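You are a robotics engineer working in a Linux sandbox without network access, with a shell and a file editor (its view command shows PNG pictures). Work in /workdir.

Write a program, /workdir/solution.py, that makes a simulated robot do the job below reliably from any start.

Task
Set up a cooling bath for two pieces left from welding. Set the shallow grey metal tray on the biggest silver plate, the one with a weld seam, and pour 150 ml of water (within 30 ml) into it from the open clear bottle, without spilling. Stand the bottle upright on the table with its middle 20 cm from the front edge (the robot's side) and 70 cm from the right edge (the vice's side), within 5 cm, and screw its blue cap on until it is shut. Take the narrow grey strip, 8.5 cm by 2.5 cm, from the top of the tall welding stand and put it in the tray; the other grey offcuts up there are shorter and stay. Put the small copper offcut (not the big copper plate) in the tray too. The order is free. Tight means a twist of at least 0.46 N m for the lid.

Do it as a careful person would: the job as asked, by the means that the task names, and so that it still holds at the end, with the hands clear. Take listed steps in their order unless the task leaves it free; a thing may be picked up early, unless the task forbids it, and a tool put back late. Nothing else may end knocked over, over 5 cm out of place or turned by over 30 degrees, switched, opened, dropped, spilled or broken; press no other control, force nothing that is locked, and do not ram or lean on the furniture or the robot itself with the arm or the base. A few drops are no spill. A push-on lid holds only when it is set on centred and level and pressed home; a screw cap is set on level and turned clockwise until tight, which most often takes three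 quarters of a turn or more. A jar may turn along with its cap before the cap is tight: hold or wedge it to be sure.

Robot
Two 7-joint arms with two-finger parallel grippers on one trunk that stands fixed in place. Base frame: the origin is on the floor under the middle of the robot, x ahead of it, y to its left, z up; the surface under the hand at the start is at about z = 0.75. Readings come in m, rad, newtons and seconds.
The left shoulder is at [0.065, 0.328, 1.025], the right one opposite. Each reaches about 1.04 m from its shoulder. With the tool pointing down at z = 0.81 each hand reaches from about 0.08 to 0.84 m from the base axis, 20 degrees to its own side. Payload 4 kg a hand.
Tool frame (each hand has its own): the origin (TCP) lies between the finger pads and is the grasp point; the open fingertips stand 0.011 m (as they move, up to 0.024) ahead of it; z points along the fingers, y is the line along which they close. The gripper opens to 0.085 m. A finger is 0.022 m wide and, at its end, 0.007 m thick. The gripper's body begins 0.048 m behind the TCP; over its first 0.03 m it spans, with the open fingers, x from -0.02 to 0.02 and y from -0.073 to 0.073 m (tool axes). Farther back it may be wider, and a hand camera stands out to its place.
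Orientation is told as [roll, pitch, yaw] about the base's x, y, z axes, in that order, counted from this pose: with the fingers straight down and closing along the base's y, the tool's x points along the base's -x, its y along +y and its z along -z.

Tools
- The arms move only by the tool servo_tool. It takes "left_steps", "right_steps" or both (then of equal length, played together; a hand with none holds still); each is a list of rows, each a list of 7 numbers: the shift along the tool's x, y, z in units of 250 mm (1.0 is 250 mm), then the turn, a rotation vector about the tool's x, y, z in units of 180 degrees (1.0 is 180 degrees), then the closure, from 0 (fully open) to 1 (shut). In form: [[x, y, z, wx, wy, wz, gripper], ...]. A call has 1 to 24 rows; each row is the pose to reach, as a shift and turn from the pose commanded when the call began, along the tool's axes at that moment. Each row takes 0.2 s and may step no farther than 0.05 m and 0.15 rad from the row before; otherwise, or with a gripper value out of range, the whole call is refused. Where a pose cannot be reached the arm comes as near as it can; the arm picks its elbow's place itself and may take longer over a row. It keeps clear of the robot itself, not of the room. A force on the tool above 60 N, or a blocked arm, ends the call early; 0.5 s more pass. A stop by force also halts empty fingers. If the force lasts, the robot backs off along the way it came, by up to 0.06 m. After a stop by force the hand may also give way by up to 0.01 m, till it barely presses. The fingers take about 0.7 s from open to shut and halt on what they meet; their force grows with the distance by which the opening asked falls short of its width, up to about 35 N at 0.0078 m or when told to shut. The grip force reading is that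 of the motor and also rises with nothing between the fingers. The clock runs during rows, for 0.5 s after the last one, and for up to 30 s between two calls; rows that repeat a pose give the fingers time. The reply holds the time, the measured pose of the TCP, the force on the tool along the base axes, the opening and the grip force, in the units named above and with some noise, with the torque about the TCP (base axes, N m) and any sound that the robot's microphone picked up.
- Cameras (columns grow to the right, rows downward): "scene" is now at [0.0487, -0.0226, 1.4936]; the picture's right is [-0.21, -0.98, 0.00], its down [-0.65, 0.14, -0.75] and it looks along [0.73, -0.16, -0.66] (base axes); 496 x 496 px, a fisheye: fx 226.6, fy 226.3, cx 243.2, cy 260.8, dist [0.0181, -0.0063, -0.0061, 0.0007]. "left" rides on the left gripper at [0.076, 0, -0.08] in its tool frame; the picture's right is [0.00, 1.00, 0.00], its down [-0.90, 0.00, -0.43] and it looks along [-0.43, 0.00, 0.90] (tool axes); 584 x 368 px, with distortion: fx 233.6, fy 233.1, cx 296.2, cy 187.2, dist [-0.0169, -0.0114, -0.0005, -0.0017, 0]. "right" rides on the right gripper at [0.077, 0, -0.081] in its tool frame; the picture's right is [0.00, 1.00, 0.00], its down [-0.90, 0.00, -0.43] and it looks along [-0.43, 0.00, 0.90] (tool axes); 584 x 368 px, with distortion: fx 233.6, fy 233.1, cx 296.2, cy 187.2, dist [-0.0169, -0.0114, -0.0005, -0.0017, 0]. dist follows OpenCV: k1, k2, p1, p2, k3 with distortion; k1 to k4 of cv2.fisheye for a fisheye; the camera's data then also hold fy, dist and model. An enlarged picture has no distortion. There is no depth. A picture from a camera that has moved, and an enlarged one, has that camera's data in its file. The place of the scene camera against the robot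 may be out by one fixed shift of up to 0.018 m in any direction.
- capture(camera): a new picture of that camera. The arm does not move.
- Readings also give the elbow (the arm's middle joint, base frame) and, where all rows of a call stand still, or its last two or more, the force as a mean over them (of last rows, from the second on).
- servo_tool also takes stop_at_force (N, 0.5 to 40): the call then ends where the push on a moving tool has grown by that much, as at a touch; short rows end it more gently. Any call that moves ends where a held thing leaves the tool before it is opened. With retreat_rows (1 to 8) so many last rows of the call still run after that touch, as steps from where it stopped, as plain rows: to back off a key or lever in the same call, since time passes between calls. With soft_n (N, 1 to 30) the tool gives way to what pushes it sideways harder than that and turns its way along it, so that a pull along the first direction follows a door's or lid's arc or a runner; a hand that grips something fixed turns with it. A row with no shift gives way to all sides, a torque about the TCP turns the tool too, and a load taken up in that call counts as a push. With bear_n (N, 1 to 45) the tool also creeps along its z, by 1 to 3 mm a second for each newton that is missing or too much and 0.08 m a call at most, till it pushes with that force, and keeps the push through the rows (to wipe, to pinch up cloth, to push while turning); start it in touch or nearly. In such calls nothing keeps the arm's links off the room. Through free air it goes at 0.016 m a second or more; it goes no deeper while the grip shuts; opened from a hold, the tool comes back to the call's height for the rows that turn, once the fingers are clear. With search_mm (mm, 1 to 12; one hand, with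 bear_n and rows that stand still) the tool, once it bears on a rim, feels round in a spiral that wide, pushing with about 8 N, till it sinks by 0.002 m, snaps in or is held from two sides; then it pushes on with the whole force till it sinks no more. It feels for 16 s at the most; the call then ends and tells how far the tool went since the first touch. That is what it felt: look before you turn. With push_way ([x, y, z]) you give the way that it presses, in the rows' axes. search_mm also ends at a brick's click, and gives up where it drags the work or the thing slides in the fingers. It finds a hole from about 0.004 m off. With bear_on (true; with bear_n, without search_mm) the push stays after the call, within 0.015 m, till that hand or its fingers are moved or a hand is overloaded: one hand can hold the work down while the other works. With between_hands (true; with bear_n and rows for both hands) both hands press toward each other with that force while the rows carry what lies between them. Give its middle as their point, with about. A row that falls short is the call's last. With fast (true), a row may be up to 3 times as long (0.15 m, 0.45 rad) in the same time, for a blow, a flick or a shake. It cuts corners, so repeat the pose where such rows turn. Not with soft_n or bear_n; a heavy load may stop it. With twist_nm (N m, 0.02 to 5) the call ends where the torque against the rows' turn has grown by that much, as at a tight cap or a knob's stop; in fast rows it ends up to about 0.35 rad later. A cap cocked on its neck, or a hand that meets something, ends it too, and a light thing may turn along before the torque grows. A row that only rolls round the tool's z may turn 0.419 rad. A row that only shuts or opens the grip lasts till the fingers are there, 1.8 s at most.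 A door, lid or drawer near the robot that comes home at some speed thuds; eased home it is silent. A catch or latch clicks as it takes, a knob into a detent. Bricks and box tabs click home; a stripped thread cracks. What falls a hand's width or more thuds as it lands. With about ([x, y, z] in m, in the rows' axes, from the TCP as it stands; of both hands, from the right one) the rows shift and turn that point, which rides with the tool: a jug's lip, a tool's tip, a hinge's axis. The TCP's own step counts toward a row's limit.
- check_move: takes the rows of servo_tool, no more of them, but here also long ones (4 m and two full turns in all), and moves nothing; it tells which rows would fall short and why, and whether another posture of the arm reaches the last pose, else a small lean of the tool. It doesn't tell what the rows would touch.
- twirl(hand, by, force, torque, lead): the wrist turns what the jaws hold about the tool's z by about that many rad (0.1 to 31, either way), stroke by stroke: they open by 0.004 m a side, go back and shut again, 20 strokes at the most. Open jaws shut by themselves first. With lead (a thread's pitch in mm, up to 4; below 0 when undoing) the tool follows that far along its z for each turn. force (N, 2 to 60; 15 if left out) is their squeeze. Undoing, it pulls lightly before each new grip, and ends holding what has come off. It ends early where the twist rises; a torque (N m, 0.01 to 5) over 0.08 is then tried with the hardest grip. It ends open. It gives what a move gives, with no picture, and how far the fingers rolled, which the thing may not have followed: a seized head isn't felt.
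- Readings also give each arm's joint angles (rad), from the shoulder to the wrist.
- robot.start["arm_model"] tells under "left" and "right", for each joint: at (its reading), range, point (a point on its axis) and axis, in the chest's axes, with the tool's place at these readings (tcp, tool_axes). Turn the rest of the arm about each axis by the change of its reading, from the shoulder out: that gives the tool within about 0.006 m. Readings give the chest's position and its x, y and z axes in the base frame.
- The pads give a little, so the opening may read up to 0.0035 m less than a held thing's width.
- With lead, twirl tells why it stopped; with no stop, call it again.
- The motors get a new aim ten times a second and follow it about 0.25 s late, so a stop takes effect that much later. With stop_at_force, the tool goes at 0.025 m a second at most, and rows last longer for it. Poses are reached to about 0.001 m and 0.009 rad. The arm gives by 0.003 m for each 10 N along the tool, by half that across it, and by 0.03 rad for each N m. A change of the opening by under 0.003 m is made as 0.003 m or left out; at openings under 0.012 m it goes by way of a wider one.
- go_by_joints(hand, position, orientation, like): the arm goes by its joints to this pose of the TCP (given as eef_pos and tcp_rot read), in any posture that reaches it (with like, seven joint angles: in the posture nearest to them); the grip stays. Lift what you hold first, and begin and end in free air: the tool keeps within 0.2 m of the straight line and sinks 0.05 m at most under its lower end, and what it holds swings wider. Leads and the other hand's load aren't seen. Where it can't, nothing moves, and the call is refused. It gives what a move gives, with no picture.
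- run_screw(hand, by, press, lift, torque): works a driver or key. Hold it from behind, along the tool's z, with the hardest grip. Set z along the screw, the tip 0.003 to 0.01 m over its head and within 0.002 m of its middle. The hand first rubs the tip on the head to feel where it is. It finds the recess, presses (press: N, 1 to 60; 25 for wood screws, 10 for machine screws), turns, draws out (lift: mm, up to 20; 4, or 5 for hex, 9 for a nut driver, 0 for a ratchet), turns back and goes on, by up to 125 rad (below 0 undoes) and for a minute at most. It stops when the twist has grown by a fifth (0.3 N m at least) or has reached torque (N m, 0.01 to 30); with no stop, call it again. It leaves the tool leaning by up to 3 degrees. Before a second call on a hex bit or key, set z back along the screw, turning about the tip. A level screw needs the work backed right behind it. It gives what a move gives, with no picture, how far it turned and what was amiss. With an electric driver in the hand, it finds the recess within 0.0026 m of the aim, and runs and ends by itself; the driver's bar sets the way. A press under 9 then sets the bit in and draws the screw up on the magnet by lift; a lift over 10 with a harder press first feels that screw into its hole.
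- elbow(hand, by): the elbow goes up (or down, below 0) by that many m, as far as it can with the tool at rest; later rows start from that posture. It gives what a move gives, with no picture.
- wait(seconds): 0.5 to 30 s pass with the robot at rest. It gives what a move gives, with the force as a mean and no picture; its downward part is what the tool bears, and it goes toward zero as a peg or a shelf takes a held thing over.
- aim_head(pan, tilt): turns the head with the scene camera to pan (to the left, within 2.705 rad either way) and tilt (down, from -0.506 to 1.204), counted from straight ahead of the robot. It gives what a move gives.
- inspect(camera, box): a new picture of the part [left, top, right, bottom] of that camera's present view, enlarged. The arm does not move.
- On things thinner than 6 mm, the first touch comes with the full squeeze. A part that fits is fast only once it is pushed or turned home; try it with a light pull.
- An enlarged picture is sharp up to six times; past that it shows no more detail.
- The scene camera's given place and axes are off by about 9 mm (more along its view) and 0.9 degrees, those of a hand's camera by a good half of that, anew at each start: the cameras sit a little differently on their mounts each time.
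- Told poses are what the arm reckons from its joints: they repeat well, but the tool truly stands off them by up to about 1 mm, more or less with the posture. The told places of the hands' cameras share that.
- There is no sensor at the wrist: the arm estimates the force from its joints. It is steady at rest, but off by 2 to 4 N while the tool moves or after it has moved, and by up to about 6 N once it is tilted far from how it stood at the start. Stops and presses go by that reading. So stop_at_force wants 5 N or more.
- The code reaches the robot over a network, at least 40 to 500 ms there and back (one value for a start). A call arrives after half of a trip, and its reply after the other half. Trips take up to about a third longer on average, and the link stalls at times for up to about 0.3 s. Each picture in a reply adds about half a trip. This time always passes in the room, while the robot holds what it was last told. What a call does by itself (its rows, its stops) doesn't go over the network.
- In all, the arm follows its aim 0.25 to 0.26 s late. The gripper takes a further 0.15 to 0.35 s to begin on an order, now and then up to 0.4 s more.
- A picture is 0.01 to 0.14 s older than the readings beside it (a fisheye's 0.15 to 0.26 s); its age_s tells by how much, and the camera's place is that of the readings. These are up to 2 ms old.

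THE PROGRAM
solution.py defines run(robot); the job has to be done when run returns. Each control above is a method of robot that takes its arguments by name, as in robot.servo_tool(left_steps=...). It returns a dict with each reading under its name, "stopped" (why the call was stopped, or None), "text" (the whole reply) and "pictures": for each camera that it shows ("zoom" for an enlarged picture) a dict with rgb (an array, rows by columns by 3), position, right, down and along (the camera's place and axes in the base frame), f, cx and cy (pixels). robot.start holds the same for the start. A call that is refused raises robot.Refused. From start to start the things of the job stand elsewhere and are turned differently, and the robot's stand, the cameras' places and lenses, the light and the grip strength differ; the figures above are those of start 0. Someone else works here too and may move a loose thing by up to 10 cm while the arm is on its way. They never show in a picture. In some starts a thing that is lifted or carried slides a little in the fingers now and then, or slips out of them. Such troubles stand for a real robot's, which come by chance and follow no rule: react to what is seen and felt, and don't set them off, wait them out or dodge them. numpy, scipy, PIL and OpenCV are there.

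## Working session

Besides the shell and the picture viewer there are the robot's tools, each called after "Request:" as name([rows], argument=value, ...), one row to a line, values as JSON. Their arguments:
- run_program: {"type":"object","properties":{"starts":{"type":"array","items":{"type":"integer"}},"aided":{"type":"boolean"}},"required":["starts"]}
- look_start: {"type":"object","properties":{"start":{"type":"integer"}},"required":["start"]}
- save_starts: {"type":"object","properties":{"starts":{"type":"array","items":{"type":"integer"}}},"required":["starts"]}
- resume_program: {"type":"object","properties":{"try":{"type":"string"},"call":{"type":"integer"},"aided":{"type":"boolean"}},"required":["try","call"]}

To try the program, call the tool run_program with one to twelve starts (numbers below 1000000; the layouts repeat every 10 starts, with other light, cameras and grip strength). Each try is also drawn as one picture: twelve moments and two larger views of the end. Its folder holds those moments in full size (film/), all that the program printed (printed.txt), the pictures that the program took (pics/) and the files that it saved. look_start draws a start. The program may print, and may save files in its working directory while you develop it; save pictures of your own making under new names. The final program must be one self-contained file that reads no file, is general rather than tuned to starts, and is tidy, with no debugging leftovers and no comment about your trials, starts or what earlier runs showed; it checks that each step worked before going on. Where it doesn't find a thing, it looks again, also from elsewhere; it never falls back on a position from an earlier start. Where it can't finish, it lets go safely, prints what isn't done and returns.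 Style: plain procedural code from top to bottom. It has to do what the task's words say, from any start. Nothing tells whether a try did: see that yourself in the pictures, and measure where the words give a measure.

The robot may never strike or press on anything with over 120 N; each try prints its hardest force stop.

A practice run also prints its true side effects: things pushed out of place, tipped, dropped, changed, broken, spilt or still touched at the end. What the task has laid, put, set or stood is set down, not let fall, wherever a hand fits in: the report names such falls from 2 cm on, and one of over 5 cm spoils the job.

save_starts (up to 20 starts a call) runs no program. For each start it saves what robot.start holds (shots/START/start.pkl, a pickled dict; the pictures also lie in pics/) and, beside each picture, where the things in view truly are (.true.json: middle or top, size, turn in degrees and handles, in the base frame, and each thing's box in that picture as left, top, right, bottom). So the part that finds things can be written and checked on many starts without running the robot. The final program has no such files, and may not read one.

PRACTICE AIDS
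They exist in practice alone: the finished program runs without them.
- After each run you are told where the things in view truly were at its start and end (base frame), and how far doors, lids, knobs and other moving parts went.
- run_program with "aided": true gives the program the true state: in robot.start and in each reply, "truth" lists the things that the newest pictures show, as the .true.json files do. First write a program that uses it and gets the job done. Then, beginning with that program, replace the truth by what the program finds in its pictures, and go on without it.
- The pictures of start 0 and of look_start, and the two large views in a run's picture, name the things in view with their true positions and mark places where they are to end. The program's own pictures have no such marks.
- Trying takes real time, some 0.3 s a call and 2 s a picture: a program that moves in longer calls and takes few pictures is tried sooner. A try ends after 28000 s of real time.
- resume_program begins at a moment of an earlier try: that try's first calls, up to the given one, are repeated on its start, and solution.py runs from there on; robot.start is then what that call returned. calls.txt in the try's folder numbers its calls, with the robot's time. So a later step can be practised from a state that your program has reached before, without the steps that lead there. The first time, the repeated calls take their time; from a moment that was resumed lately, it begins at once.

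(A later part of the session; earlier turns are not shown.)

```bash
cd /workdir && cat src/a_head.py src/b_motion.py
```

```text
"""Sets up a cooling bath on a welding table with a two-armed robot.

The strip and the copper offcut go into the tray, the tray goes onto the welded plate, 150 ml
of water are poured in, and the bottle is stood at its place and capped.

Lengths are in metres in the robot's base frame, angles in degrees and volumes in millilitres.
A "way" is a tool pose [x, y, z, yaw, lean]: the fingers lean from straight down towards the
heading yaw, and the hand camera rides on that side. A "spot" is a thing's [x, y, z, yaw], with
z the height of what it lies on and yaw the heading of its long side.
"""
from itertools import product

import cv2
import numpy as np
from scipy import ndimage
from scipy.optimize import least_squares
from scipy.spatial.transform import Rotation

UP = np.array([0.0, 0.0, 1.0])
FINGERS_DOWN = np.diag([-1.0, 1.0, -1.0])
HANDS = ('left', 'right')

# The job.
WATER_ML = 150.0
BOTTLE_FROM_CORNER = np.array([0.20, 0.70])
CAP_TORQUE = 0.7

# The furniture and the things: length, width and height.
TABLE = 0.75
STAND_TOP = 1.16
HOLE_PITCH = 0.1055
SIZE = {'tray': (0.16, 0.13, 0.03), 'plate': (0.16, 0.11, 0.006), 'strip': (0.085, 0.026, 0.002),
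        'copper': (0.06, 0.026, 0.004), 'cap': (0.038, 0.038, 0.016), 'ring': (0.038, 0.038, 0.0016),
        'rim': (0.1576, 0.1276, 0.0295)}
TRAY_WALL = 0.003
PIECES = ('strip', 'copper')
PINCH_LEANS = {'strip': (30, 20, 40, 10), 'copper': (0, 10, 20, 30, 40)}  # upright fingers ride over the thin strip
BOTTLE_RADIUS, BOTTLE_BORE, BOTTLE_HEIGHT = 0.04, 0.039, 0.218
RING_HEIGHT, CAP_SEAT, CAP_SHUT = 0.2012, 0.209, 0.2055
BEVEL = {'cap': 0.0009, 'ring': 0.0004}
LEAST_FIT = {'tray': 0.45, 'plate': 0.73, 'strip': 0.64, 'copper': 0.72, 'cap': 0.35, 'bottle': 0.38, 'ring': 0.3,
             'seen again': 0.55}

# What is fixed to the table or stays on it: ranges of x, y and z from the table's front right corner.
STAND_PARTS = {'stand top': ((0.345, 1.5), (1.165, 1.35), (0.36, 0.44)),
               'front legs': ((0.345, 0.40), (1.205, 1.35), (0.0, 0.44)),
               'back legs': ((0.535, 1.5), (1.19, 1.35), (0.0, 0.44))}
KEEP_OUT = {'stand': ((0.345, 1.5), (1.165, 1.35), (0.0, 0.44)), 'jig': ((0.05, 0.30), (1.28, 1.56), (0.0, 0.08)),
            'tools': ((0.32, 1.5), (0.0, 0.545), (0.0, 0.05)), 'back': ((0.57, 1.5), (0.0, 1.2), (0.0, 0.05)),
            'coupons': ((0.35, 0.57), (0.865, 1.067), (0.0, 0.001)), **STAND_PARTS}

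# The robot.
FULL_OPENING = 0.085
UPPER_ARM, FOREARM, WRIST_TO_TCP = 0.421, 0.314, 0.309
SHOULDER = {'left': np.array([0.06, 0.33, 1.025]), 'right': np.array([0.06, -0.33, 1.025])}
MIDDLE_YAW = {'left': -35.0, 'right': 30.0}
PARK = {'left': np.array([0.36, 0.40, 1.14, 0.0, 0.0]), 'right': np.array([0.38, -0.50, 1.10, 0.0, 0.0])}
OVER_ALL = TABLE + BOTTLE_HEIGHT + 0.075
TURNING_LEVEL = np.array([[0.42, -0.02, 1.10, -44.0, 0.0], [0.50, -0.10, 1.08, -44.0, 81.0], [0.42, -0.12, 1.08, -90.0, 81.0]])

# Handling the bottle: the grips' heights over its foot, their lean, and its gap to the table when carried.
POURING_GRIP, CAPPING_GRIP, GRIP_LEAN = 0.123, 0.095, 81.0
CARRY_GAP = 0.028
# Its bore holds this much per metre of level. The levels: what it keeps after one pour lying level,
# how much less for each degree beyond, and what a second pour at the same tilt drains.
ML_PER_METRE = 1e6 * np.pi * BOTTLE_BORE ** 2
LEVEL_KEPT, LEVEL_PER_DEGREE, LEVEL_DRAINED = 0.0575, 0.0054, 0.001

state = {}  # the robot, its latest readings, its cameras and what its hands hold
world = {}  # where each thing was last seen


# ---------------------------------------------------------------- moving the arms

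def call(tool, **arguments):
    """Uses one of the robot's controls and keeps its readings, which are taken afresh if the call is refused."""
    robot = state['robot']
    try:
        reply = getattr(robot, tool)(**arguments)
    except robot.Refused:
        state['now'].update(robot.wait(seconds=0.5))
        raise
    state['now'].update(reply)
    return reply


def wrap(angle, period, middle=0.0):
    return (angle - middle + period / 2) % period - period / 2 + middle


def heading(yaw):
    return np.array([np.cos(np.radians(yaw)), np.sin(np.radians(yaw)), 0.0])


def apart(a, b):
    """The level distance between two places."""
    return float(np.hypot(a[0] - b[0], a[1] - b[1]))


def raised(way, by):
    return way + np.array([0.0, 0.0, by, 0.0, 0.0])


def tool_axes(ways):
    """The tool's axes, as columns, for one way or many."""
    yaw, lean = np.radians(ways[..., 3]), np.radians(ways[..., 4])
    x = np.stack([np.cos(yaw) * np.cos(lean), np.sin(yaw) * np.cos(lean), np.sin(lean)], -1)
    y = np.stack([np.sin(yaw), -np.cos(yaw), 0 * yaw], -1)
    return np.stack([x, y, np.cross(x, y)], -1)


def pose(hand):
    turn = Rotation.from_euler('xyz', state['now'][hand + '_tcp_rot'])
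    return np.array(state['now'][hand + '_eef_pos']), turn.as_matrix() @ FINGERS_DOWN


def present_way(hand):
    position, axes = pose(hand)
    yaw = np.degrees(np.arctan2(axes[0, 1], -axes[1, 1]))
    lean = np.degrees(np.arctan2(axes[2, 0], -axes[2, 2]))
    return np.r_[position, wrap(yaw, 360, MIDDLE_YAW[hand]), lean]


def other_hand(hand):
    return 'left' if hand == 'right' else 'right'


def opening(hand):
    return state['now'][hand + '_grip_width']


def tip_reach(width):
    """How far the fingertips, which close on an arc, stand ahead of the TCP."""
    return np.sqrt(0.057 ** 2 - (width / 2 - 0.005) ** 2) - 0.032


def set_grip(hand, width):
    """Opens or shuts the fingers and tells the opening that they came to."""
    state['closure'][hand] = float(np.clip(1 - width / FULL_OPENING, 0, 1))
    call('servo_tool', **{hand + '_steps': [[0, 0, 0, 0, 0, 0, state['closure'][hand]]]})
    return opening(hand)


def follow(hand, poses, **options):
    """Plays (position, axes) pairs as rows. Tells why the arm was stopped, or None."""
    position, axes = pose(hand)
    for first in range(0, len(poses), 24):
        part = poses[first:first + 24]
        rows = [[*(axes.T @ (p - position) / 0.25).tolist(),
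                 *(Rotation.from_matrix(axes.T @ a).as_rotvec() / np.pi).tolist(),
                 state['closure'][hand]] for p, a in part]
        stopped = call('servo_tool', **{hand + '_steps': rows}, **options)['stopped']
        if stopped:
            return stopped
        position, axes = part[-1]
    return None


def spaced(ways, step, turn, ease=0):
    """Ways along a polyline, at most step and turn apart, starting and ending slowly over ease rows."""
    ways = np.array(ways)
    change = np.diff(ways, axis=0)
    rows = np.maximum(np.linalg.norm(change[:, :3], axis=1) / step, np.hypot(*change[:, 3:].T) / turn)
    marks = np.r_[0, np.cumsum(rows + 1e-9)]
    count = int(np.ceil(marks[-1])) + ease
    speed = np.minimum(np.minimum(np.arange(1, count + 1), np.arange(count, 0, -1)), ease + 1)
    along = np.cumsum(speed) / speed.sum() * marks[-1]
    return np.stack([np.interp(along, marks, column) for column in ways.T], -1)


def glide(hand, *ways, step=0.04, turn=7.0, ease=0, **options):
    """Moves in straight lines through the ways. Tells why the arm was stopped, or None."""
    samples = spaced([present_way(hand), *ways], step, turn, ease)
    return follow(hand, list(zip(samples[:, :3], tool_axes(samples))), **options)


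def touch_down(hand, way):
    """Feels down to the way and slightly past it. Tells how far above it the touch came, or None."""
    for force in (6, 9):
        stopped = glide(hand, raised(way, -0.015), step=0.002, stop_at_force=force)
        if not stopped:
            return None
        above = pose(hand)[0][2] - way[2]
        if above < 0.002:
            break
    return above


def lift_elbow(hand, slack=0.06):
    """Raises the elbow when it has sagged by more than the slack below its highest place."""
    position, axes = pose(hand)
    x, y, z = axes[:, 2]
    pointing = np.r_[position, np.degrees(np.arctan2([y, np.hypot(x, y)], [x, -z]))]
    sag = arm_joints(hand, pointing[None])[0][0, 2] - state['now'][hand + '_elbow'][2]
    if sag > slack:
        call('elbow', hand=hand, by=float(sag))


# ---------------------------------------------------------------- keeping clear

def hand_balls(width):
    """Balls [x, y, z, radius] in the tool frame that cover the gripper, its camera and the wrist."""
    balls = [[0.074, 0, -0.092, 0.026], [0.045, 0, -0.10, 0.02]]
    balls += [[0, 0, z, 0.046] for z in (-0.10, -0.14, -0.18, -0.22, -0.26, -0.31)]
    for side in (-1, 1):
        balls += [[0, side * (width / 2 + 0.003), tip_reach(width) - 0.008, 0.011],
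                  [0, side * (width / 2 + 0.006), -0.012, 0.014],
                  [0, side * (width / 2 + 0.014), -0.035, 0.017],
                  [0, side * (width / 4 + 0.033), -0.062, 0.022],
                  [0.05, side * 0.022, -0.17, 0.03]]
    return np.array(balls)


def arm_joints(hand, ways):
    """The elbow at its highest, the wrist, and how much reach is to spare, for each way."""
    along = tool_axes(ways)[:, :, 2]
    wrist = ways[:, :3] - WRIST_TO_TCP * along
    span = np.linalg.norm(wrist - SHOULDER[hand], axis=1, keepdims=True)
    out = (wrist - SHOULDER[hand]) / span
    upward = UP - out * out[:, 2:]
    upward /= np.linalg.norm(upward, axis=1, keepdims=True)
    cosine = np.clip((UPPER_ARM ** 2 + span ** 2 - FOREARM ** 2) / (2 * UPPER_ARM * span), -1, 1)
    elbow = SHOULDER[hand] + UPPER_ARM * (cosine * out + np.sqrt(1 - cosine ** 2) * upward)
    bend = np.arccos(np.clip(np.sum((wrist - elbow) * along, axis=1) / FOREARM, -1, 1))
    bearing = np.degrees(np.arctan2(out[:, 1], out[:, 0]))
    spare = np.min([0.725 - span[:, 0], span[:, 0] - 0.25, 0.2 * (1.98 - bend),
                    0.001 * (165 - np.abs(ways[:, 3] - bearing))], axis=0)
    return elbow, wrist, spare


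def robot_balls(hand):
    """Balls in the base frame that cover one arm as it stands, with what it holds."""
    position, axes = pose(hand)
    balls = np.vstack([hand_balls(opening(hand)), state['load'][hand]])
    balls[:, :3] = position + balls[:, :3] @ axes.T
    elbow, wrist = np.array(state['now'][hand + '_elbow']), position - WRIST_TO_TCP * axes[:, 2]
    links = np.vstack([np.linspace(SHOULDER[hand], elbow, 9), np.linspace(elbow, wrist, 7)])
    return np.vstack([balls, np.c_[links, np.full(len(links), 0.055)]])


def thing_balls(name, spot):
    """Balls in the base frame that cover the bottle or the outline of a flat thing."""
    if name == 'bottle':
        heights = [0.025, 0.05, 0.08, 0.11, 0.14, 0.17, 0.2]
        return np.c_[spot[:3] + np.outer(heights, UP), [0.042] * 5 + [0.035, 0.022]]
    length, width, height = SIZE[name]
    radius = min(max(height, width) / 2, 0.016)
    u, v = np.meshgrid(np.linspace(-1, 1, 5) * (length / 2 - 0.7 * radius),
                       np.linspace(-1, 1, 5 if name == 'tray' else 1) * (width / 2 - 0.7 * radius) * (name == 'tray'))
    middles = spot[:3] + np.outer(u, heading(spot[3])) + np.outer(v, heading(spot[3] + 90)) + UP * height / 2
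    return np.c_[middles, np.full(len(middles), radius)]


def in_tool_frame(balls, position, axes):
    return np.c_[(balls[:, :3] - position) @ axes, balls[:, 3]]


def on_table(from_front, from_right):
    """The place on the table at these distances from its front and right edges."""
    table = world['table']
    return table[:3] + from_front * heading(table[3]) + from_right * heading(table[3] + 90)


def obstacles(ignore):
    """Upright boxes (middle, yaw, half length, half width, corner radius, bottom, top) to stay out of."""
    boxes = []
    for name, (xs, ys, zs) in KEEP_OUT.items():
        if name not in ignore:
            middle = on_table(np.mean(xs), np.mean(ys))[:2]
            boxes.append((middle, world['table'][3], np.ptp(xs) / 2, np.ptp(ys) / 2, 0.0, TABLE + zs[0], TABLE + zs[1]))
    for name in ('tray', 'cap', 'copper', 'strip', 'plate'):
        if name in world and name not in ignore and world[name][2] < TABLE + 0.05:
            spot, (length, width, height) = world[name], SIZE[name]
            boxes.append((spot[:2], spot[3], length / 2, width / 2, 0.0, TABLE, spot[2] + height))
    if 'bottle' in world and 'bottle' not in ignore:
        boxes.append((world['bottle'][:2], 0.0, 0.0, 0.0, BOTTLE_RADIUS, TABLE, TABLE + 0.18))
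        boxes.append((world['bottle'][:2], 0.0, 0.0, 0.0, 0.025, TABLE, TABLE + BOTTLE_HEIGHT + 0.008))
    return boxes


def clearance(hand, ways, balls, ignore=()):
    """For each way, the least of: the gap to obstacles, that to the other arm, and the spare reach."""
    ways = np.atleast_2d(ways)
    elbow, wrist, spare = arm_joints(hand, ways)
    forearm = np.stack([elbow + (wrist - elbow) * share for share in (0, 0.25, 0.5, 0.75)], 1)
    points = ways[:, None, :3] + np.einsum('nij,mj->nmi', tool_axes(ways), balls[:, :3])
    points, radii = np.concatenate([points, forearm], 1), np.r_[balls[:, 3], [0.05] * 4]
    gap = spare + 0.01 * (spare > 0)
    for middle, yaw, half_length, half_width, rounding, bottom, top in obstacles(ignore):
        offset = points[..., :2] - middle
        outside = np.hypot(np.maximum(np.abs(offset @ heading(yaw)[:2]) - half_length, 0),
                           np.maximum(np.abs(offset @ heading(yaw + 90)[:2]) - half_width, 0)) - rounding
        over = np.maximum(points[..., 2] - top, bottom - points[..., 2])
        distance = np.hypot(np.maximum(outside, 0), np.maximum(over, 0)) + np.minimum(np.maximum(outside, over), 0)
        low = top < TABLE + 0.06
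        gap = np.minimum(gap, (distance - radii).min(1) * (3 if low else 1))
    if 'arm' not in ignore:
        other = robot_balls(other_hand(hand))
        distance = np.linalg.norm(points[:, :, None] - other[:, :3], axis=-1) - other[:, 3]
        gap = np.minimum(gap, (distance.min(2) - radii).min(1) - 0.01)
    return gap


def plan_route(hand, start, goal, levels, balls, ignore=()):
    """Ways from start to goal that cross at the first of the levels where there is room, and their cost."""
    generator = np.random.default_rng(0)
    for rank, level in enumerate(levels):
        lifted, over = raised(start, max(level - start[2], 0)), raised(goal, max(level - goal[2], 0))
        best, best_cost = None, np.inf
        for trial in range(240):
            shares = np.sort(generator.uniform(0.1, 0.9, min(trial, 1 + trial % 2)))
            vias = lifted + np.outer(shares, over - lifted)
            vias[:, :2] += generator.normal(0, 0.11, (len(shares), 2))
            vias[:, 0] = np.maximum(vias[:, 0], world['table'][0] + 0.07)
            if trial % 3 == 2:
                vias[:, 2] = max(lifted[2], over[2])
            ways = [start, lifted, *vias, over, goal]
            samples = spaced(ways, 0.02, 10.0)
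            if 0.01 * len(samples) >= best_cost:
                continue
            gap = clearance(hand, samples, balls, ignore)
            cost = 0.01 * len(samples) + np.sum(np.maximum(1 - gap / 0.04, 0) ** 2) * 0.2
            if gap.min() > 0 and cost < best_cost:
                best, best_cost = ways[1:], cost
        if best is not None:
            return best, best_cost + 5 * rank
    return None, np.inf


def travel(hand, goal, ignore=()):
    """Takes an empty hand to the goal, over everything that stands on the table."""
    balls = hand_balls(opening(hand))
    for _ in range(3):
        start = present_way(hand)
        direct = spaced([start, goal], 0.02, 10.0)
        if apart(start, goal) < 0.06 and clearance(hand, direct, balls, ignore).min() > 0:
            ways = [goal]
        else:
            start = back_out(hand, balls, ignore)
            ways = plan_route(hand, start, goal, [OVER_ALL, STAND_TOP + 0.11, TABLE], balls, ignore)[0]
        if ways is None:
            raise RuntimeError('the %s hand has no free way' % hand)
        stopped = glide(hand, *ways)
        lift_elbow(hand)
        if not stopped and np.linalg.norm(pose(hand)[0] - goal[:3]) < 0.01:
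            return
    raise RuntimeError('the %s hand did not get where it was sent' % hand)


def back_out(hand, balls, ignore):
    """Rises straight up while the hand stands too close to something to plan from there."""
    for _ in range(6):
        if clearance(hand, present_way(hand), balls, ignore)[0] > 0:
            break
        glide(hand, raised(present_way(hand), 0.04), step=0.02)
    return present_way(hand)


def unfold(hand):
    """Brings an arm into the posture with the elbow up and every joint far from its limits, and parks it."""
    place = np.array([0.33, SHOULDER[hand][1], STAND_TOP + 0.12 * (hand == 'left')])
    position, axes = pose(hand)
    follow(hand, [(p, axes) for p in np.linspace(position, place, 7)[1:]])
    for _ in range(3):
        try:
            call('go_by_joints', hand=hand, position=place.tolist(), orientation=[0.0, 0.0, float(np.pi)],
                 like=[0.0, 0.0, 0.0, 1.5, 0.0, 1.6, 0.0])
            break
        except state['robot'].Refused:
            call('elbow', hand=hand, by=-0.03)
    glide(hand, PARK[hand])


def is_level(hand):
    return present_way(hand)[4] > 60


def park(hand):
    """Takes an empty hand out of the way, pointing down, and unfolds its arm if that has wound itself up."""
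    if is_level(hand):
        travel(hand, TURNING_LEVEL[2])
        glide(hand, TURNING_LEVEL[1], TURNING_LEVEL[0])
        lift_elbow(hand)
    if np.abs(present_way(hand) - PARK[hand])[:3].max() > 0.02:
        travel(hand, PARK[hand])
        joints = state['now'][hand + '_joint angles']
        if abs(joints[0]) > 1.1 or joints[5] < 0:
            unfold(hand)


def turn_level():
    """Turns the left hand level, high over the table, with its elbow up."""
    if not is_level('left'):
        park('left')
        travel('left', TURNING_LEVEL[0])
        for way in TURNING_LEVEL[1:]:
            glide('left', way)
            lift_elbow('left')


# ---------------------------------------------------------------- gripping and carrying

def yaws_for(hand, yaw):
    """The headings within the wrist's range that equal yaw but for half turns."""
    options = wrap(yaw, 180, MIDDLE_YAW[hand]) + 180 * np.arange(-1, 2)
    return [float(option) for option in options if abs(option - MIDDLE_YAW[hand]) < 170]


def pinch_way(point, yaw, lean, width):
    """The way at which the lowest corner of the fingertips is at the point."""
    axes = tool_axes(np.array([0, 0, 0, yaw, lean], float))
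    return np.r_[point - axes[:, 2] * tip_reach(width) + axes[:, 0] * 0.011 * (lean > 0), yaw, lean]


def viewpoint(way):
    """A way above a grip from which the hand camera sees past the fingers."""
    return way + np.r_[0.075 * UP - 0.02 * heading(way[3]), 0, 0]


def approach_gap(hand, way, width, ignore):
    """The clearance on the way down to a grip."""
    top = raised(viewpoint(way), max(OVER_ALL - viewpoint(way)[2], 0))
    column = np.vstack([top, spaced([top, viewpoint(way), raised(way, 0.02), way], 0.02, 10)])
    return clearance(hand, column, hand_balls(width), ignore).min()


def take_hold(hand, name):
    """Notes that the hand now carries the thing."""
    state['held'][hand] = name
    state['load'][hand] = in_tool_frame(thing_balls(name, world[name]), *pose(hand))


def let_go(hand, width):
    set_grip(hand, width)
    state['held'][hand], state['load'][hand] = None, np.zeros((0, 4))


def withdraw(hand, width):
    """Opens the fingers and rises from a grip to its viewpoint."""
    let_go(hand, width)
    glide(hand, raised(present_way(hand), 0.04), viewpoint(present_way(hand)), step=0.02)


def still_holds(hand, width):
    return opening(hand) > width - max(0.3 * width, 0.0012)


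def loaded_balls(hand):
    return np.vstack([hand_balls(opening(hand)), state['load'][hand]])


def way_out(hand, ignore):
    """The nearest way, level with the present one, at which the hand and its load stand clear."""
    here, directions = present_way(hand), np.array([[*heading(yaw), 0, 0] for yaw in range(0, 360, 30)])
    for far in np.arange(0, 0.07, 0.02):
        gaps = clearance(hand, here + far * directions, loaded_balls(hand), ignore)
        if gaps.max() > 0.2 * far:
            return here + far * directions[gaps.argmax()]
    return here


def loaded_route(hand, goal, levels, ignore):
    start = way_out(hand, ignore)
    ways = plan_route(hand, start, goal, levels, loaded_balls(hand), ignore)[0]
    if ways is None:
        raise RuntimeError('the %s hand has no free way with the %s' % (hand, state['held'][hand]))
    return [start, *ways]


def carry(hand, goal, levels, width, ignore, step=0.02):
    """Takes the hand with its load to the goal. Tells whether the load is still in it."""
    for _ in range(3):
        if not still_holds(hand, width):
            return False
        glide(hand, *loaded_route(hand, goal, levels, ignore), step=step, turn=5.0, ease=3)
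        if np.linalg.norm(pose(hand)[0] - goal[:3]) < 0.01:
            return still_holds(hand, width)
    raise RuntimeError('the %s hand was held up with the %s' % (hand, state['held'][hand]))


def room_at(place, ignore=()):
    """The level gap between a place and the nearest thing or the table's front edge."""
    gaps = [(place[:3] - on_table(0, 0)) @ heading(world['table'][3])]
    for middle, yaw, half_length, half_width, rounding, *_ in obstacles(ignore):
        offset = place[:2] - middle
        gaps.append(np.hypot(max(abs(offset @ heading(yaw)[:2]) - half_length, 0),
                             max(abs(offset @ heading(yaw + 90)[:2]) - half_width, 0)) - rounding)
    return min(gaps)
```

```bash
cd /workdir && sed -n 1,470p src/e_steps.py
```

```text
# ---------------------------------------------------------------- keeping track of the things

def overview():
    """Enlarged views of the table's near half from the head."""
    return [zoom('scene', np.array([0.45, y, TABLE]), 0.3) for y in (-0.3, 0.14)]


def survey():
    """Looks over the table with every camera, calibrates them and finds the things."""
    views = [as_view(camera, state['robot'].start['pictures'][camera]) for camera in HANDS]
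    for hand in HANDS:
        unfold(hand)
    call('aim_head', pan=0.0, tilt=0.95)
    views += [look('scene'), look('left'), look('right')] + overview()
    tours = {'left': [(0.36, 0.18, 1.08, -20, 20), (0.42, 0.08, 1.05, -110, 15), (0.33, 0.15, 1.05, 50, 5)],
             'right': [(0.42, -0.55, 1.06, -50, 25), (0.50, -0.20, 1.05, 10, 20), (0.38, -0.12, 1.05, 110, 15)]}
    for hand in HANDS:
        for way in tours[hand]:
            glide(hand, np.array(way, float))
            views.append(look(hand))
        glide(hand, PARK[hand])
    world['table'] = table_corner(*calibrate(views))
    state['first views'] = views
    for name in ('bottle', 'tray', 'plate', 'cap', 'copper'):
        spot = find(name, views)
        if spot is not None:
            note(name, spot)
    locate('bottle', 'tray', 'plate')


def in_tray(name):
    """Whether the piece was last seen lying on the tray's floor."""
    return name in world and 'tray' in world and not on_stand(world[name]) and lies_over(world[name], 'tray', 0.012)


def shift_tray(spot):
    """Keeps the tray's new spot; what lies in it goes with it."""
    before = world.get('tray', spot)
    turn = Rotation.from_euler('z', spot[3] - before[3], degrees=True)
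    for piece in filter(in_tray, PIECES):
        world[piece] = np.r_[spot[:3] + turn.apply(world[piece][:3] - before[:3]), world[piece][3] + spot[3] - before[3]]
    world['tray'] = spot


def note(name, spot):
    """Keeps the spot at which a thing has been seen, and tells whether it is a different one."""
    before = world.get(name, spot)
    spot = np.r_[spot[:3], 0.0 if name in ('cap', 'bottle') else wrap(spot[3], 180, before[3])]
    if name == 'tray':
        shift_tray(spot)
    world[name] = spot
    return apart(spot, before) > 0.012 or abs(spot[3] - before[3]) > 10


def search_stand():
    """Looks at the stand's top from several sides. Returns the strip's spot there, or None."""
    (front, _), sides, _ = KEEP_OUT['stand']
    middle = on_table(front + 0.12, np.mean(sides)) + (STAND_TOP - TABLE) * UP
    views, spot = [], None
    for shift, yaw, lean in (((-0.16, 0.0), 0, 42), ((-0.15, -0.11), 20, 38), ((-0.15, 0.06), -25, 38)):
        if spot is None:
            travel('left', np.r_[middle[:2] + shift, STAND_TOP + 0.125, yaw, lean])
            views.append(zoom('left', middle, 0.12))
            spot = find('strip', views, near=np.r_[middle, 0]) if len(views) > 1 else None
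    return spot


def search_table(name, last):
    """Looks from the head, and with the empty hands above the last spot and from other sides. Returns a spot or None."""
    tour = [('right', (0.45, -0.22, 1.06, 10, 20)), ('left', (0.40, 0.12, 1.06, -40, 20)), ('left', (0.34, 0.22, 1.06, 15, 15)),
            ('right', (0.36, -0.15, 1.06, 110, 15)), ('left', (0.36, 0.10, 1.06, -120, 15)), ('right', (0.36, -0.42, 1.06, -20, 15))]
    if last is not None:
        last = np.r_[last[:2], TABLE, last[3]]
        hand = 'left' if last[1] > 0 and not state['held']['left'] else 'right'
        tour.insert(0, (hand, (*(last - 0.05 * np.r_[heading(MIDDLE_YAW[hand]), 0])[:2], 1.06, MIDDLE_YAW[hand], 0)))
    views = overview()
    for hand, way in tour:
        way = np.array(way, float)
        if state['held'][hand] or clearance(hand, way, hand_balls(opening(hand)))[0] < 0.005:
            continue
        travel(hand, way)
        views.append(look(hand))
        spot = None if last is None else find(name, views + [zoom(hand, last, 0.15)], near=last)
        park(hand)
        spot = find(name, views) if spot is None else spot
        if spot is not None:
            return spot
    return None


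def search(name):
    """Finds a thing that is not where it was thought to be."""
    last, spot = world.get(name), None
    for hand in HANDS:
        if not state['held'][hand]:
            park(hand)
    if name == 'strip' and (last is None or on_stand(last)):
        spot = search_stand()
    if spot is None:
        spot = search_table(name, last)
    if spot is None:
        world.pop(name, None)
        raise RuntimeError('the %s is not to be seen' % name)
    note(name, spot)


def locate(*names):
    for name in names:
        if name not in world:
            search(name)


def moved_meanwhile(name):
    """Looks from the head whether a thing has been moved, and keeps its new spot if so."""
    balls = thing_balls(name, world[name])
    top = balls[balls[:, 2] > balls[:, 2].max() - 0.01, :3]
    view = zoom('scene', top.mean(0), 0.2)
    spot = find(name, [view], near=world[name]) if hidden(view, top, view['robot']).mean() < 0.4 else None
    return spot is not None and apart(spot, world[name]) > 0.012 and note(name, spot)


def look_closely(hand, name):
    """Looks at a thing below the hand, or searches for it. Tells whether it lies about where it was thought to."""
    before = world[name]
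    views = [look(hand), zoom(hand, before, SIZE[name][0] / 2 + 0.025)]
    spot = find(name, views, near=before)
    if spot is None and name in PIECES:
        spot = find_again(name, views, before)
    if spot is None and not on_stand(before):
        glide(hand, raised(present_way(hand), 0.12))
        spot = find(name, [look(hand), zoom(hand, before, 0.14)], near=before)
    if spot is None:
        search(name)
        return False
    return not note(name, spot)


def find_dropped(hand, name):
    """Looks for a thing that has just slipped out of the hand."""
    here = present_way(hand)
    let_go(hand, SIZE[name][1] + 0.012)
    world[name] = np.r_[here[:2], STAND_TOP if over_part(here, 'stand') else TABLE, here[3]]
    search(name)


# ---------------------------------------------------------------- the strip and the copper offcut

def drop_way(hand, name, grip):
    """The best way to lay a piece that was taken at the way grip on the tray's floor, its spot there, and their merit."""
    tray, other = world['tray'], 'copper' if name == 'strip' else 'strip'
    taken = thing_balls(other, world[other])[:, :3] if other in world else np.zeros((1, 3))
    best = (None, None, -np.inf)
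    for side, reach in ((90, 0.022), (270, 0.022), (0, 0.028), (180, 0.028)):
        bed = np.r_[tray[:3] + reach * heading(tray[3] + side) + TRAY_WALL * UP, tray[3] + side + 90]
        overlaps = np.linalg.norm(thing_balls(name, bed)[:, None, :3] - taken, axis=-1).min() < 0.034
        for yaw in yaws_for(hand, bed[3]):
            turn = Rotation.from_euler('z', yaw - grip[3], degrees=True)
            way = np.r_[bed[:3] + turn.apply(grip[:3] - world[name][:3]), yaw, grip[4]]
            gap = approach_gap(hand, way, SIZE[name][1] + 0.012, ('tray', *PIECES, 'plate', 'arm'))
            merit = min(gap, 0.02) - 0.00005 * abs(yaw - grip[3]) - overlaps
            if gap > 0 and merit > best[2]:
                best = (way, bed, merit)
    return best


def piece_grips(name, misses):
    """The ways to pinch a flat piece by its long edges, best first, as (hand, way)."""
    spot, width = world[name], SIZE[name][1]
    ignore = (name, 'plate', 'arm', 'stand', *STAND_PARTS) if on_stand(spot) else (name, 'plate', 'coupons', 'arm')
    backs = np.roll((0.018, 0.026, 0.008) if on_stand(spot) else (0.0, 0.014, -0.014), -misses)
    options = []
    for back in backs:
        for hand in HANDS:
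            for yaw in yaws_for(hand, spot[3]):
                for rank, lean in enumerate(PINCH_LEANS[name]):
                    way = pinch_way(spot[:3] - back * heading(yaw), yaw, lean, width)
                    gap = approach_gap(hand, way, width + 0.012, ignore)
                    merit = drop_way(hand, name, way)[2] if gap > 0 else -np.inf
                    if np.isfinite(merit):
                        options.append((merit + min(gap, 0.03) - 0.003 * rank, hand, way))
        if options:
            break
    return [option[1:] for option in sorted(options, key=lambda option: -option[0])]


def way_off_stand(hand, hover):
    """Ways from over the stand down to the height of the way hover, over open table where a slipped piece is within reach."""
    start, best, best_cost = present_way(hand), [], np.inf
    for place in level_sheet(on_table(0.26, 1.04), (0.12, 0.16), 0.02).reshape(-1, 3):
        passes = any(lies_over(point, 'tray', -0.035) for point in np.linspace(start[:3], place, 20))
        cost = apart(place, on_table(0.27, 1.07)) + 3 * max(0.07 - room_at(place), 0) + passes
        for yaw in (hover[3], start[3]):
            ways = [np.r_[place[:2], start[2:]], np.r_[place[:2], hover[2], yaw, hover[4]]]
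            if cost < best_cost and clearance(hand, spaced(ways, 0.02, 10), loaded_balls(hand)).min() > 0.008:
                best, best_cost = ways, cost
    return best


def lay_in_tray(hand, name):
    """Carries a piece that the hand has just gripped low over the tray's rim and sets it down. Tells whether it got there."""
    width, grip, over_rim = SIZE[name][1], present_way(hand), SIZE['tray'][2] + 0.009
    glide(hand, raised(grip, 0.05 if on_stand(grip) else over_rim), step=0.01, ease=2)
    for _ in range(5):
        if not still_holds(hand, width):
            return False
        moved_meanwhile('bottle')
        drop, bed, _ = drop_way(hand, name, grip)
        if drop is None:
            break
        hover = raised(drop, over_rim)
        ways = way_off_stand(hand, hover) if pose(hand)[0][2] > STAND_TOP else []
        if ways:
            glide(hand, *ways, step=0.03, turn=6.0, ease=3)
        if not carry(hand, hover, [hover[2], OVER_ALL], width, (*PIECES, 'plate', 'tray')):
            return False
        tray = find('tray', [look(hand), zoom('scene', world['tray'], 0.2)], near=world['tray'])
        if tray is not None and apart(tray, world['tray']) > 0.008:
            note('tray', tray)
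            continue
        glide(hand, raised(drop, 0.014), step=0.01)
        touch_down(hand, drop)
        if not still_holds(hand, width):
            return False
        world[name] = bed
        withdraw(hand, width + 0.010)
        return True
    raise RuntimeError('there is no room to lay it in the tray')


def drag_shifts(name):
    """The straight shifts that bring a piece into the most room without its meeting anything, as (room, shift)."""
    spot, balls, options = world[name], thing_balls(name, world[name])[::2], []
    for far, yaw in product((0.05, 0.08, 0.12, 0.16), range(0, 360, 20)):
        shift = far * heading(yaw)
        passed = product(balls, np.linspace(0.025, far, 6))
        if all(room_at(ball[:3] + part * heading(yaw), (name, 'stand', 'stand top')) > ball[3] + 0.003 for ball, part in passed):
            options.append((min(room_at(spot[:3] + shift, (name,)), 0.09), shift))
    return sorted(options, key=lambda option: -option[0])[:8]


def drag_move(name):
    """The best way to draw a piece into the open under the shut fingertips, as (hand, first way, last way), or None."""
    spot, (length, _, height), ignore = world[name], SIZE[name], (name, 'plate', 'arm')
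    shifts, balls = drag_shifts(name), hand_balls(0.0)
    best, best_merit = None, -np.inf
    for hand, along, turn, lean in product(HANDS, (-0.35, 0, 0.35), range(-160, 161, 20), (30, 45, 60)):
        point = spot[:3] + along * length * heading(spot[3]) + height * UP
        first = pinch_way(point, MIDDLE_YAW[hand] + turn, lean, 0.0)
        for room, shift in shifts if clearance(hand, first, balls, (*ignore, 'stand'))[0] > 0.005 else []:
            last = first + np.r_[shift, 0, 0]
            ways = spaced([raised(last, 0.02), raised(first, 0.02), first, last], 0.02, 10)
            gap = min(clearance(hand, ways, balls, (*ignore, 'stand')).min(), approach_gap(hand, last, 0.0, ignore))
            merit = min(gap, 0.025) + 0.3 * room - 0.0001 * lean
            if gap > 0.005 and merit > best_merit:
                best, best_merit = (hand, first, last), merit
    return best


def drag_out(name):
    """Draws a piece that lies where there is no room to pinch it into the open, and finds it there."""
    move = None if on_stand(world[name]) else drag_move(name)
    if move is None:
        raise RuntimeError('there is no room for the hand')
    hand, first, last = move
    park(other_hand(hand))
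    set_grip(hand, 0)
    travel(hand, viewpoint(last), ignore=(name, 'plate'))
    glide(hand, raised(last, 0.02), step=0.02)
    if not glide(hand, raised(first, 0.02), step=0.005, stop_at_force=12) and touch_down(hand, first) is not None:
        here = present_way(hand)
        glide(hand, here + last - first, step=0.007, ease=2, bear_n=7, push_way=(-pose(hand)[1][2]).tolist())
        world[name] = world[name] + np.r_[(present_way(hand) - here)[:2], 0, 0]
    glide(hand, raised(present_way(hand), 0.02), raised(last, 0.02), viewpoint(last), step=0.01)
    search(name)


def fetch_piece(name):
    """Puts the strip or the copper offcut into the tray."""
    width, misses = SIZE[name][1], 0
    if name in state['tried'] and name in world and not in_tray(name):
        search(name)
    state['tried'].add(name)
    locate('bottle', 'tray', name)
    for _ in range(12):
        if in_tray(name):
            return
        moved_meanwhile('bottle')
        moved_meanwhile('tray')
        grips = piece_grips(name, misses)
        if not grips:
            if not make_room(piece_grips, name, misses):
                drag_out(name)
            continue
        hand, way = grips[0]
        park(other_hand(hand))
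        set_grip(hand, width + (0.008 if on_stand(world[name]) else 0.012))
        travel(hand, viewpoint(way), ignore=(name, 'plate'))
        if not look_closely(hand, name):
            continue
        grips = [grip for by, grip in piece_grips(name, misses) if by == hand and np.abs(grip - way)[3:].max() < 15]
        if not grips:
            continue
        way = grips[0]
        glide(hand, raised(way, 0.035))
        glide(hand, raised(way, 0.005), step=0.005, stop_at_force=10)
        above = touch_down(hand, way)
        if above is not None and above < 0.0025 + 0.0005 * misses:
            glide(hand, raised(present_way(hand), 0.0006))
            set_grip(hand, 0)
        if not width - 0.0007 - 0.0005 * misses < opening(hand) < width + 0.003:
            misses += 1
            withdraw(hand, width + 0.012)
            continue
        take_hold(hand, name)
        if lay_in_tray(hand, name):
            look_closely(hand, name)
        else:
            find_dropped(hand, name)
    raise RuntimeError('it could not be gripped')


# ---------------------------------------------------------------- the tray

def wall_reach(wall):
    return SIZE['tray'][1 if wall % 180 else 0] / 2 - TRAY_WALL / 2


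def wall_way(tray, wall, yaw):
    """The way that pinches the middle of a tray's wall; wall is its heading from the tray's long side."""
    return pinch_way(tray[:3] + wall_reach(wall) * heading(tray[3] + wall) + 0.009 * UP, yaw, 0, TRAY_WALL)


def tray_move(hand, bed):
    """The best way to take the tray by a wall and set it on the bed, as (hand, wall, grip, set-down way), or None."""
    tray, ignore, options = world['tray'], ('tray', 'plate', *filter(in_tray, PIECES), 'arm'), []
    for wall in (90, 270, 0, 180):
        for yaw in yaws_for(hand, tray[3] + wall + 90):
            grip = wall_way(tray, wall, yaw)
            gap = approach_gap(hand, grip, 0.025, ignore)
            load = in_tool_frame(thing_balls('tray', tray), grip[:3], tool_axes(grip))
            for end_yaw in yaws_for(hand, bed[3] + wall + 90):
                end = wall_way(np.r_[bed[:3], tray[3] + end_yaw - yaw], wall, end_yaw)
                end_gap = min(approach_gap(hand, end, 0.02, ignore), clearance(hand, end, load, ignore + ('tools', 'back', 'coupons'))[0])
                if min(gap, end_gap) > 0:
                    merit = min(gap, 0.03) + min(end_gap, 0.03) - 0.0001 * abs(end_yaw - yaw) - 0.015 * (wall % 180 == 0)
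                    options.append((merit, wall, grip, end, load))
    best, best_cost = None, np.inf
    for merit, wall, grip, end, load in sorted(options, key=lambda option: -option[0])[:4]:
        balls = np.vstack([hand_balls(TRAY_WALL), load])
        cost = plan_route(hand, raised(grip, 0.035), raised(end, 0.03), [TABLE], balls, ignore)[1] - 20 * merit
        if cost < best_cost:
            best, best_cost = (hand, wall, grip, end), cost
    return best


def next_tray_move():
    """A move onto the plate with the right hand, or one with the left hand that brings a far tray within its reach."""
    move = tray_move('right', world['plate'] + [0, 0, SIZE['plate'][2], 0])
    for from_front, from_right in ((0.17, 1.04), (0.26, 0.98), (0.12, 0.95)):
        if move is None and apart(world['tray'], SHOULDER['right']) > 0.66:
            move = tray_move('left', np.r_[on_table(from_front, from_right), world['tray'][3]])
    return move


def tray_on_plate():
    return apart(world['tray'], world['plate']) < 0.02


def set_tray_down(hand, wall, end):
    """Carries the gripped tray low over the table and sets it down at the way end, unless it is lost on the way."""
    width, grip, ignore = opening(hand), present_way(hand), ('tray', 'plate', *filter(in_tray, PIECES))
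    glide(hand, raised(grip, 0.035), step=0.01, ease=2)
    moved_meanwhile('bottle')
    if carry(hand, raised(end, 0.03), [TABLE], width, ignore, step=0.015):
        glide(hand, raised(end, 0.016), step=0.01)
        touch_down(hand, end)
    here = present_way(hand)
    yaw = world['tray'][3] + here[3] - grip[3]
    middle = here[:3] - wall_reach(wall) * heading(yaw + wall)
    shift_tray(np.r_[middle[:2], level_under('tray', middle), yaw])
    withdraw(hand, 0.02)


def move_tray():
    """Sets the tray, with what lies in it, on the welded plate."""
    locate('bottle', 'tray', 'plate')
    for _ in range(12):
        if tray_on_plate():
            return
        moved_meanwhile('bottle')
        moved_meanwhile('plate')
        move = next_tray_move()
        if move is None:
            if not make_room(next_tray_move):
                raise RuntimeError('there is no room for the hand')
            continue
        hand, wall, grip, end = move
        park(other_hand(hand))
        set_grip(hand, 0.025)
        travel(hand, viewpoint(grip), ignore=('tray',))
        yaw = grip[3] - world['tray'][3]
        if not look_closely(hand, 'tray'):
            continue
        grip = wall_way(world['tray'], wall, world['tray'][3] + yaw)
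        glide(hand, raised(grip, 0.03))
        if glide(hand, grip, step=0.005, stop_at_force=8) or not 0.001 < set_grip(hand, 0) < 0.007:
            withdraw(hand, 0.025)
            continue
        take_hold(hand, 'tray')
        set_tray_down(hand, wall, end)
        look_closely(hand, 'tray')
        if tray_on_plate():
            park(hand)
            moved_meanwhile('plate')
    raise RuntimeError('it could not be gripped and carried')


# ---------------------------------------------------------------- holding the bottle

def grip_height():
    """How far the bottle's foot is below the point between the left hand's pads."""
    return RING_HEIGHT - state['neck'][2]


def grip_frame():
    """The point between the left hand's pads, and the axes ahead, left and up that ride with that hand."""
    position, axes = pose('left')
    axes = axes @ tool_axes(np.array([0, 0, 0, 0, GRIP_LEAN])).T
    return position + 0.002 * axes[:, 0], axes


def held_bottle():
    """The foot and the axis of the bottle in the left hand. Its body stays between the pads when its neck swings."""
    pivot, axes = grip_frame()
    return pivot + axes @ np.r_[state['neck at first'][0], state['neck'][1], -grip_height()], axes[:, 2]


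def bottle_way(place, yaw):
    """The way at which the left hand, coming from the side, has the bottle upright at the place."""
    return np.r_[place[:3] + grip_height() * UP - (0.002 + state['neck at first'][0]) * heading(yaw), yaw, GRIP_LEAN]


def drawn_back(way, by):
    return way - np.r_[by * heading(way[3]), 0, 0]


def side_heading(place):
    """The heading from which the left hand best gets at a bottle that stands at the place, or None."""
    best, best_merit = None, -np.inf
    for yaw in range(-145, -30, 5):
        way = np.r_[place[:3] + CAPPING_GRIP * UP, yaw, GRIP_LEAN]
        back = drawn_back(way, 0.085)
        ways = spaced([raised(back, 0.2), back, way], 0.02, 10)
        gap = clearance('left', ways, hand_balls(FULL_OPENING), ('bottle', 'arm')).min()
        merit = min(gap, 0.04) - 0.0002 * abs(yaw + 95)
        if gap > 0 and merit > best_merit:
            best, best_merit = float(yaw), merit
    return best


def watch_bottle():
    """Tells from the ring on its neck how the bottle has slid between the fingers.

    The fingers keep the bottle centred, so a ring that seems to have moved sideways
    has one end misread, and its distance is not trusted.
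    """
    if not still_holds('left', 2 * BOTTLE_RADIUS):
        let_go('left', FULL_OPENING)
```

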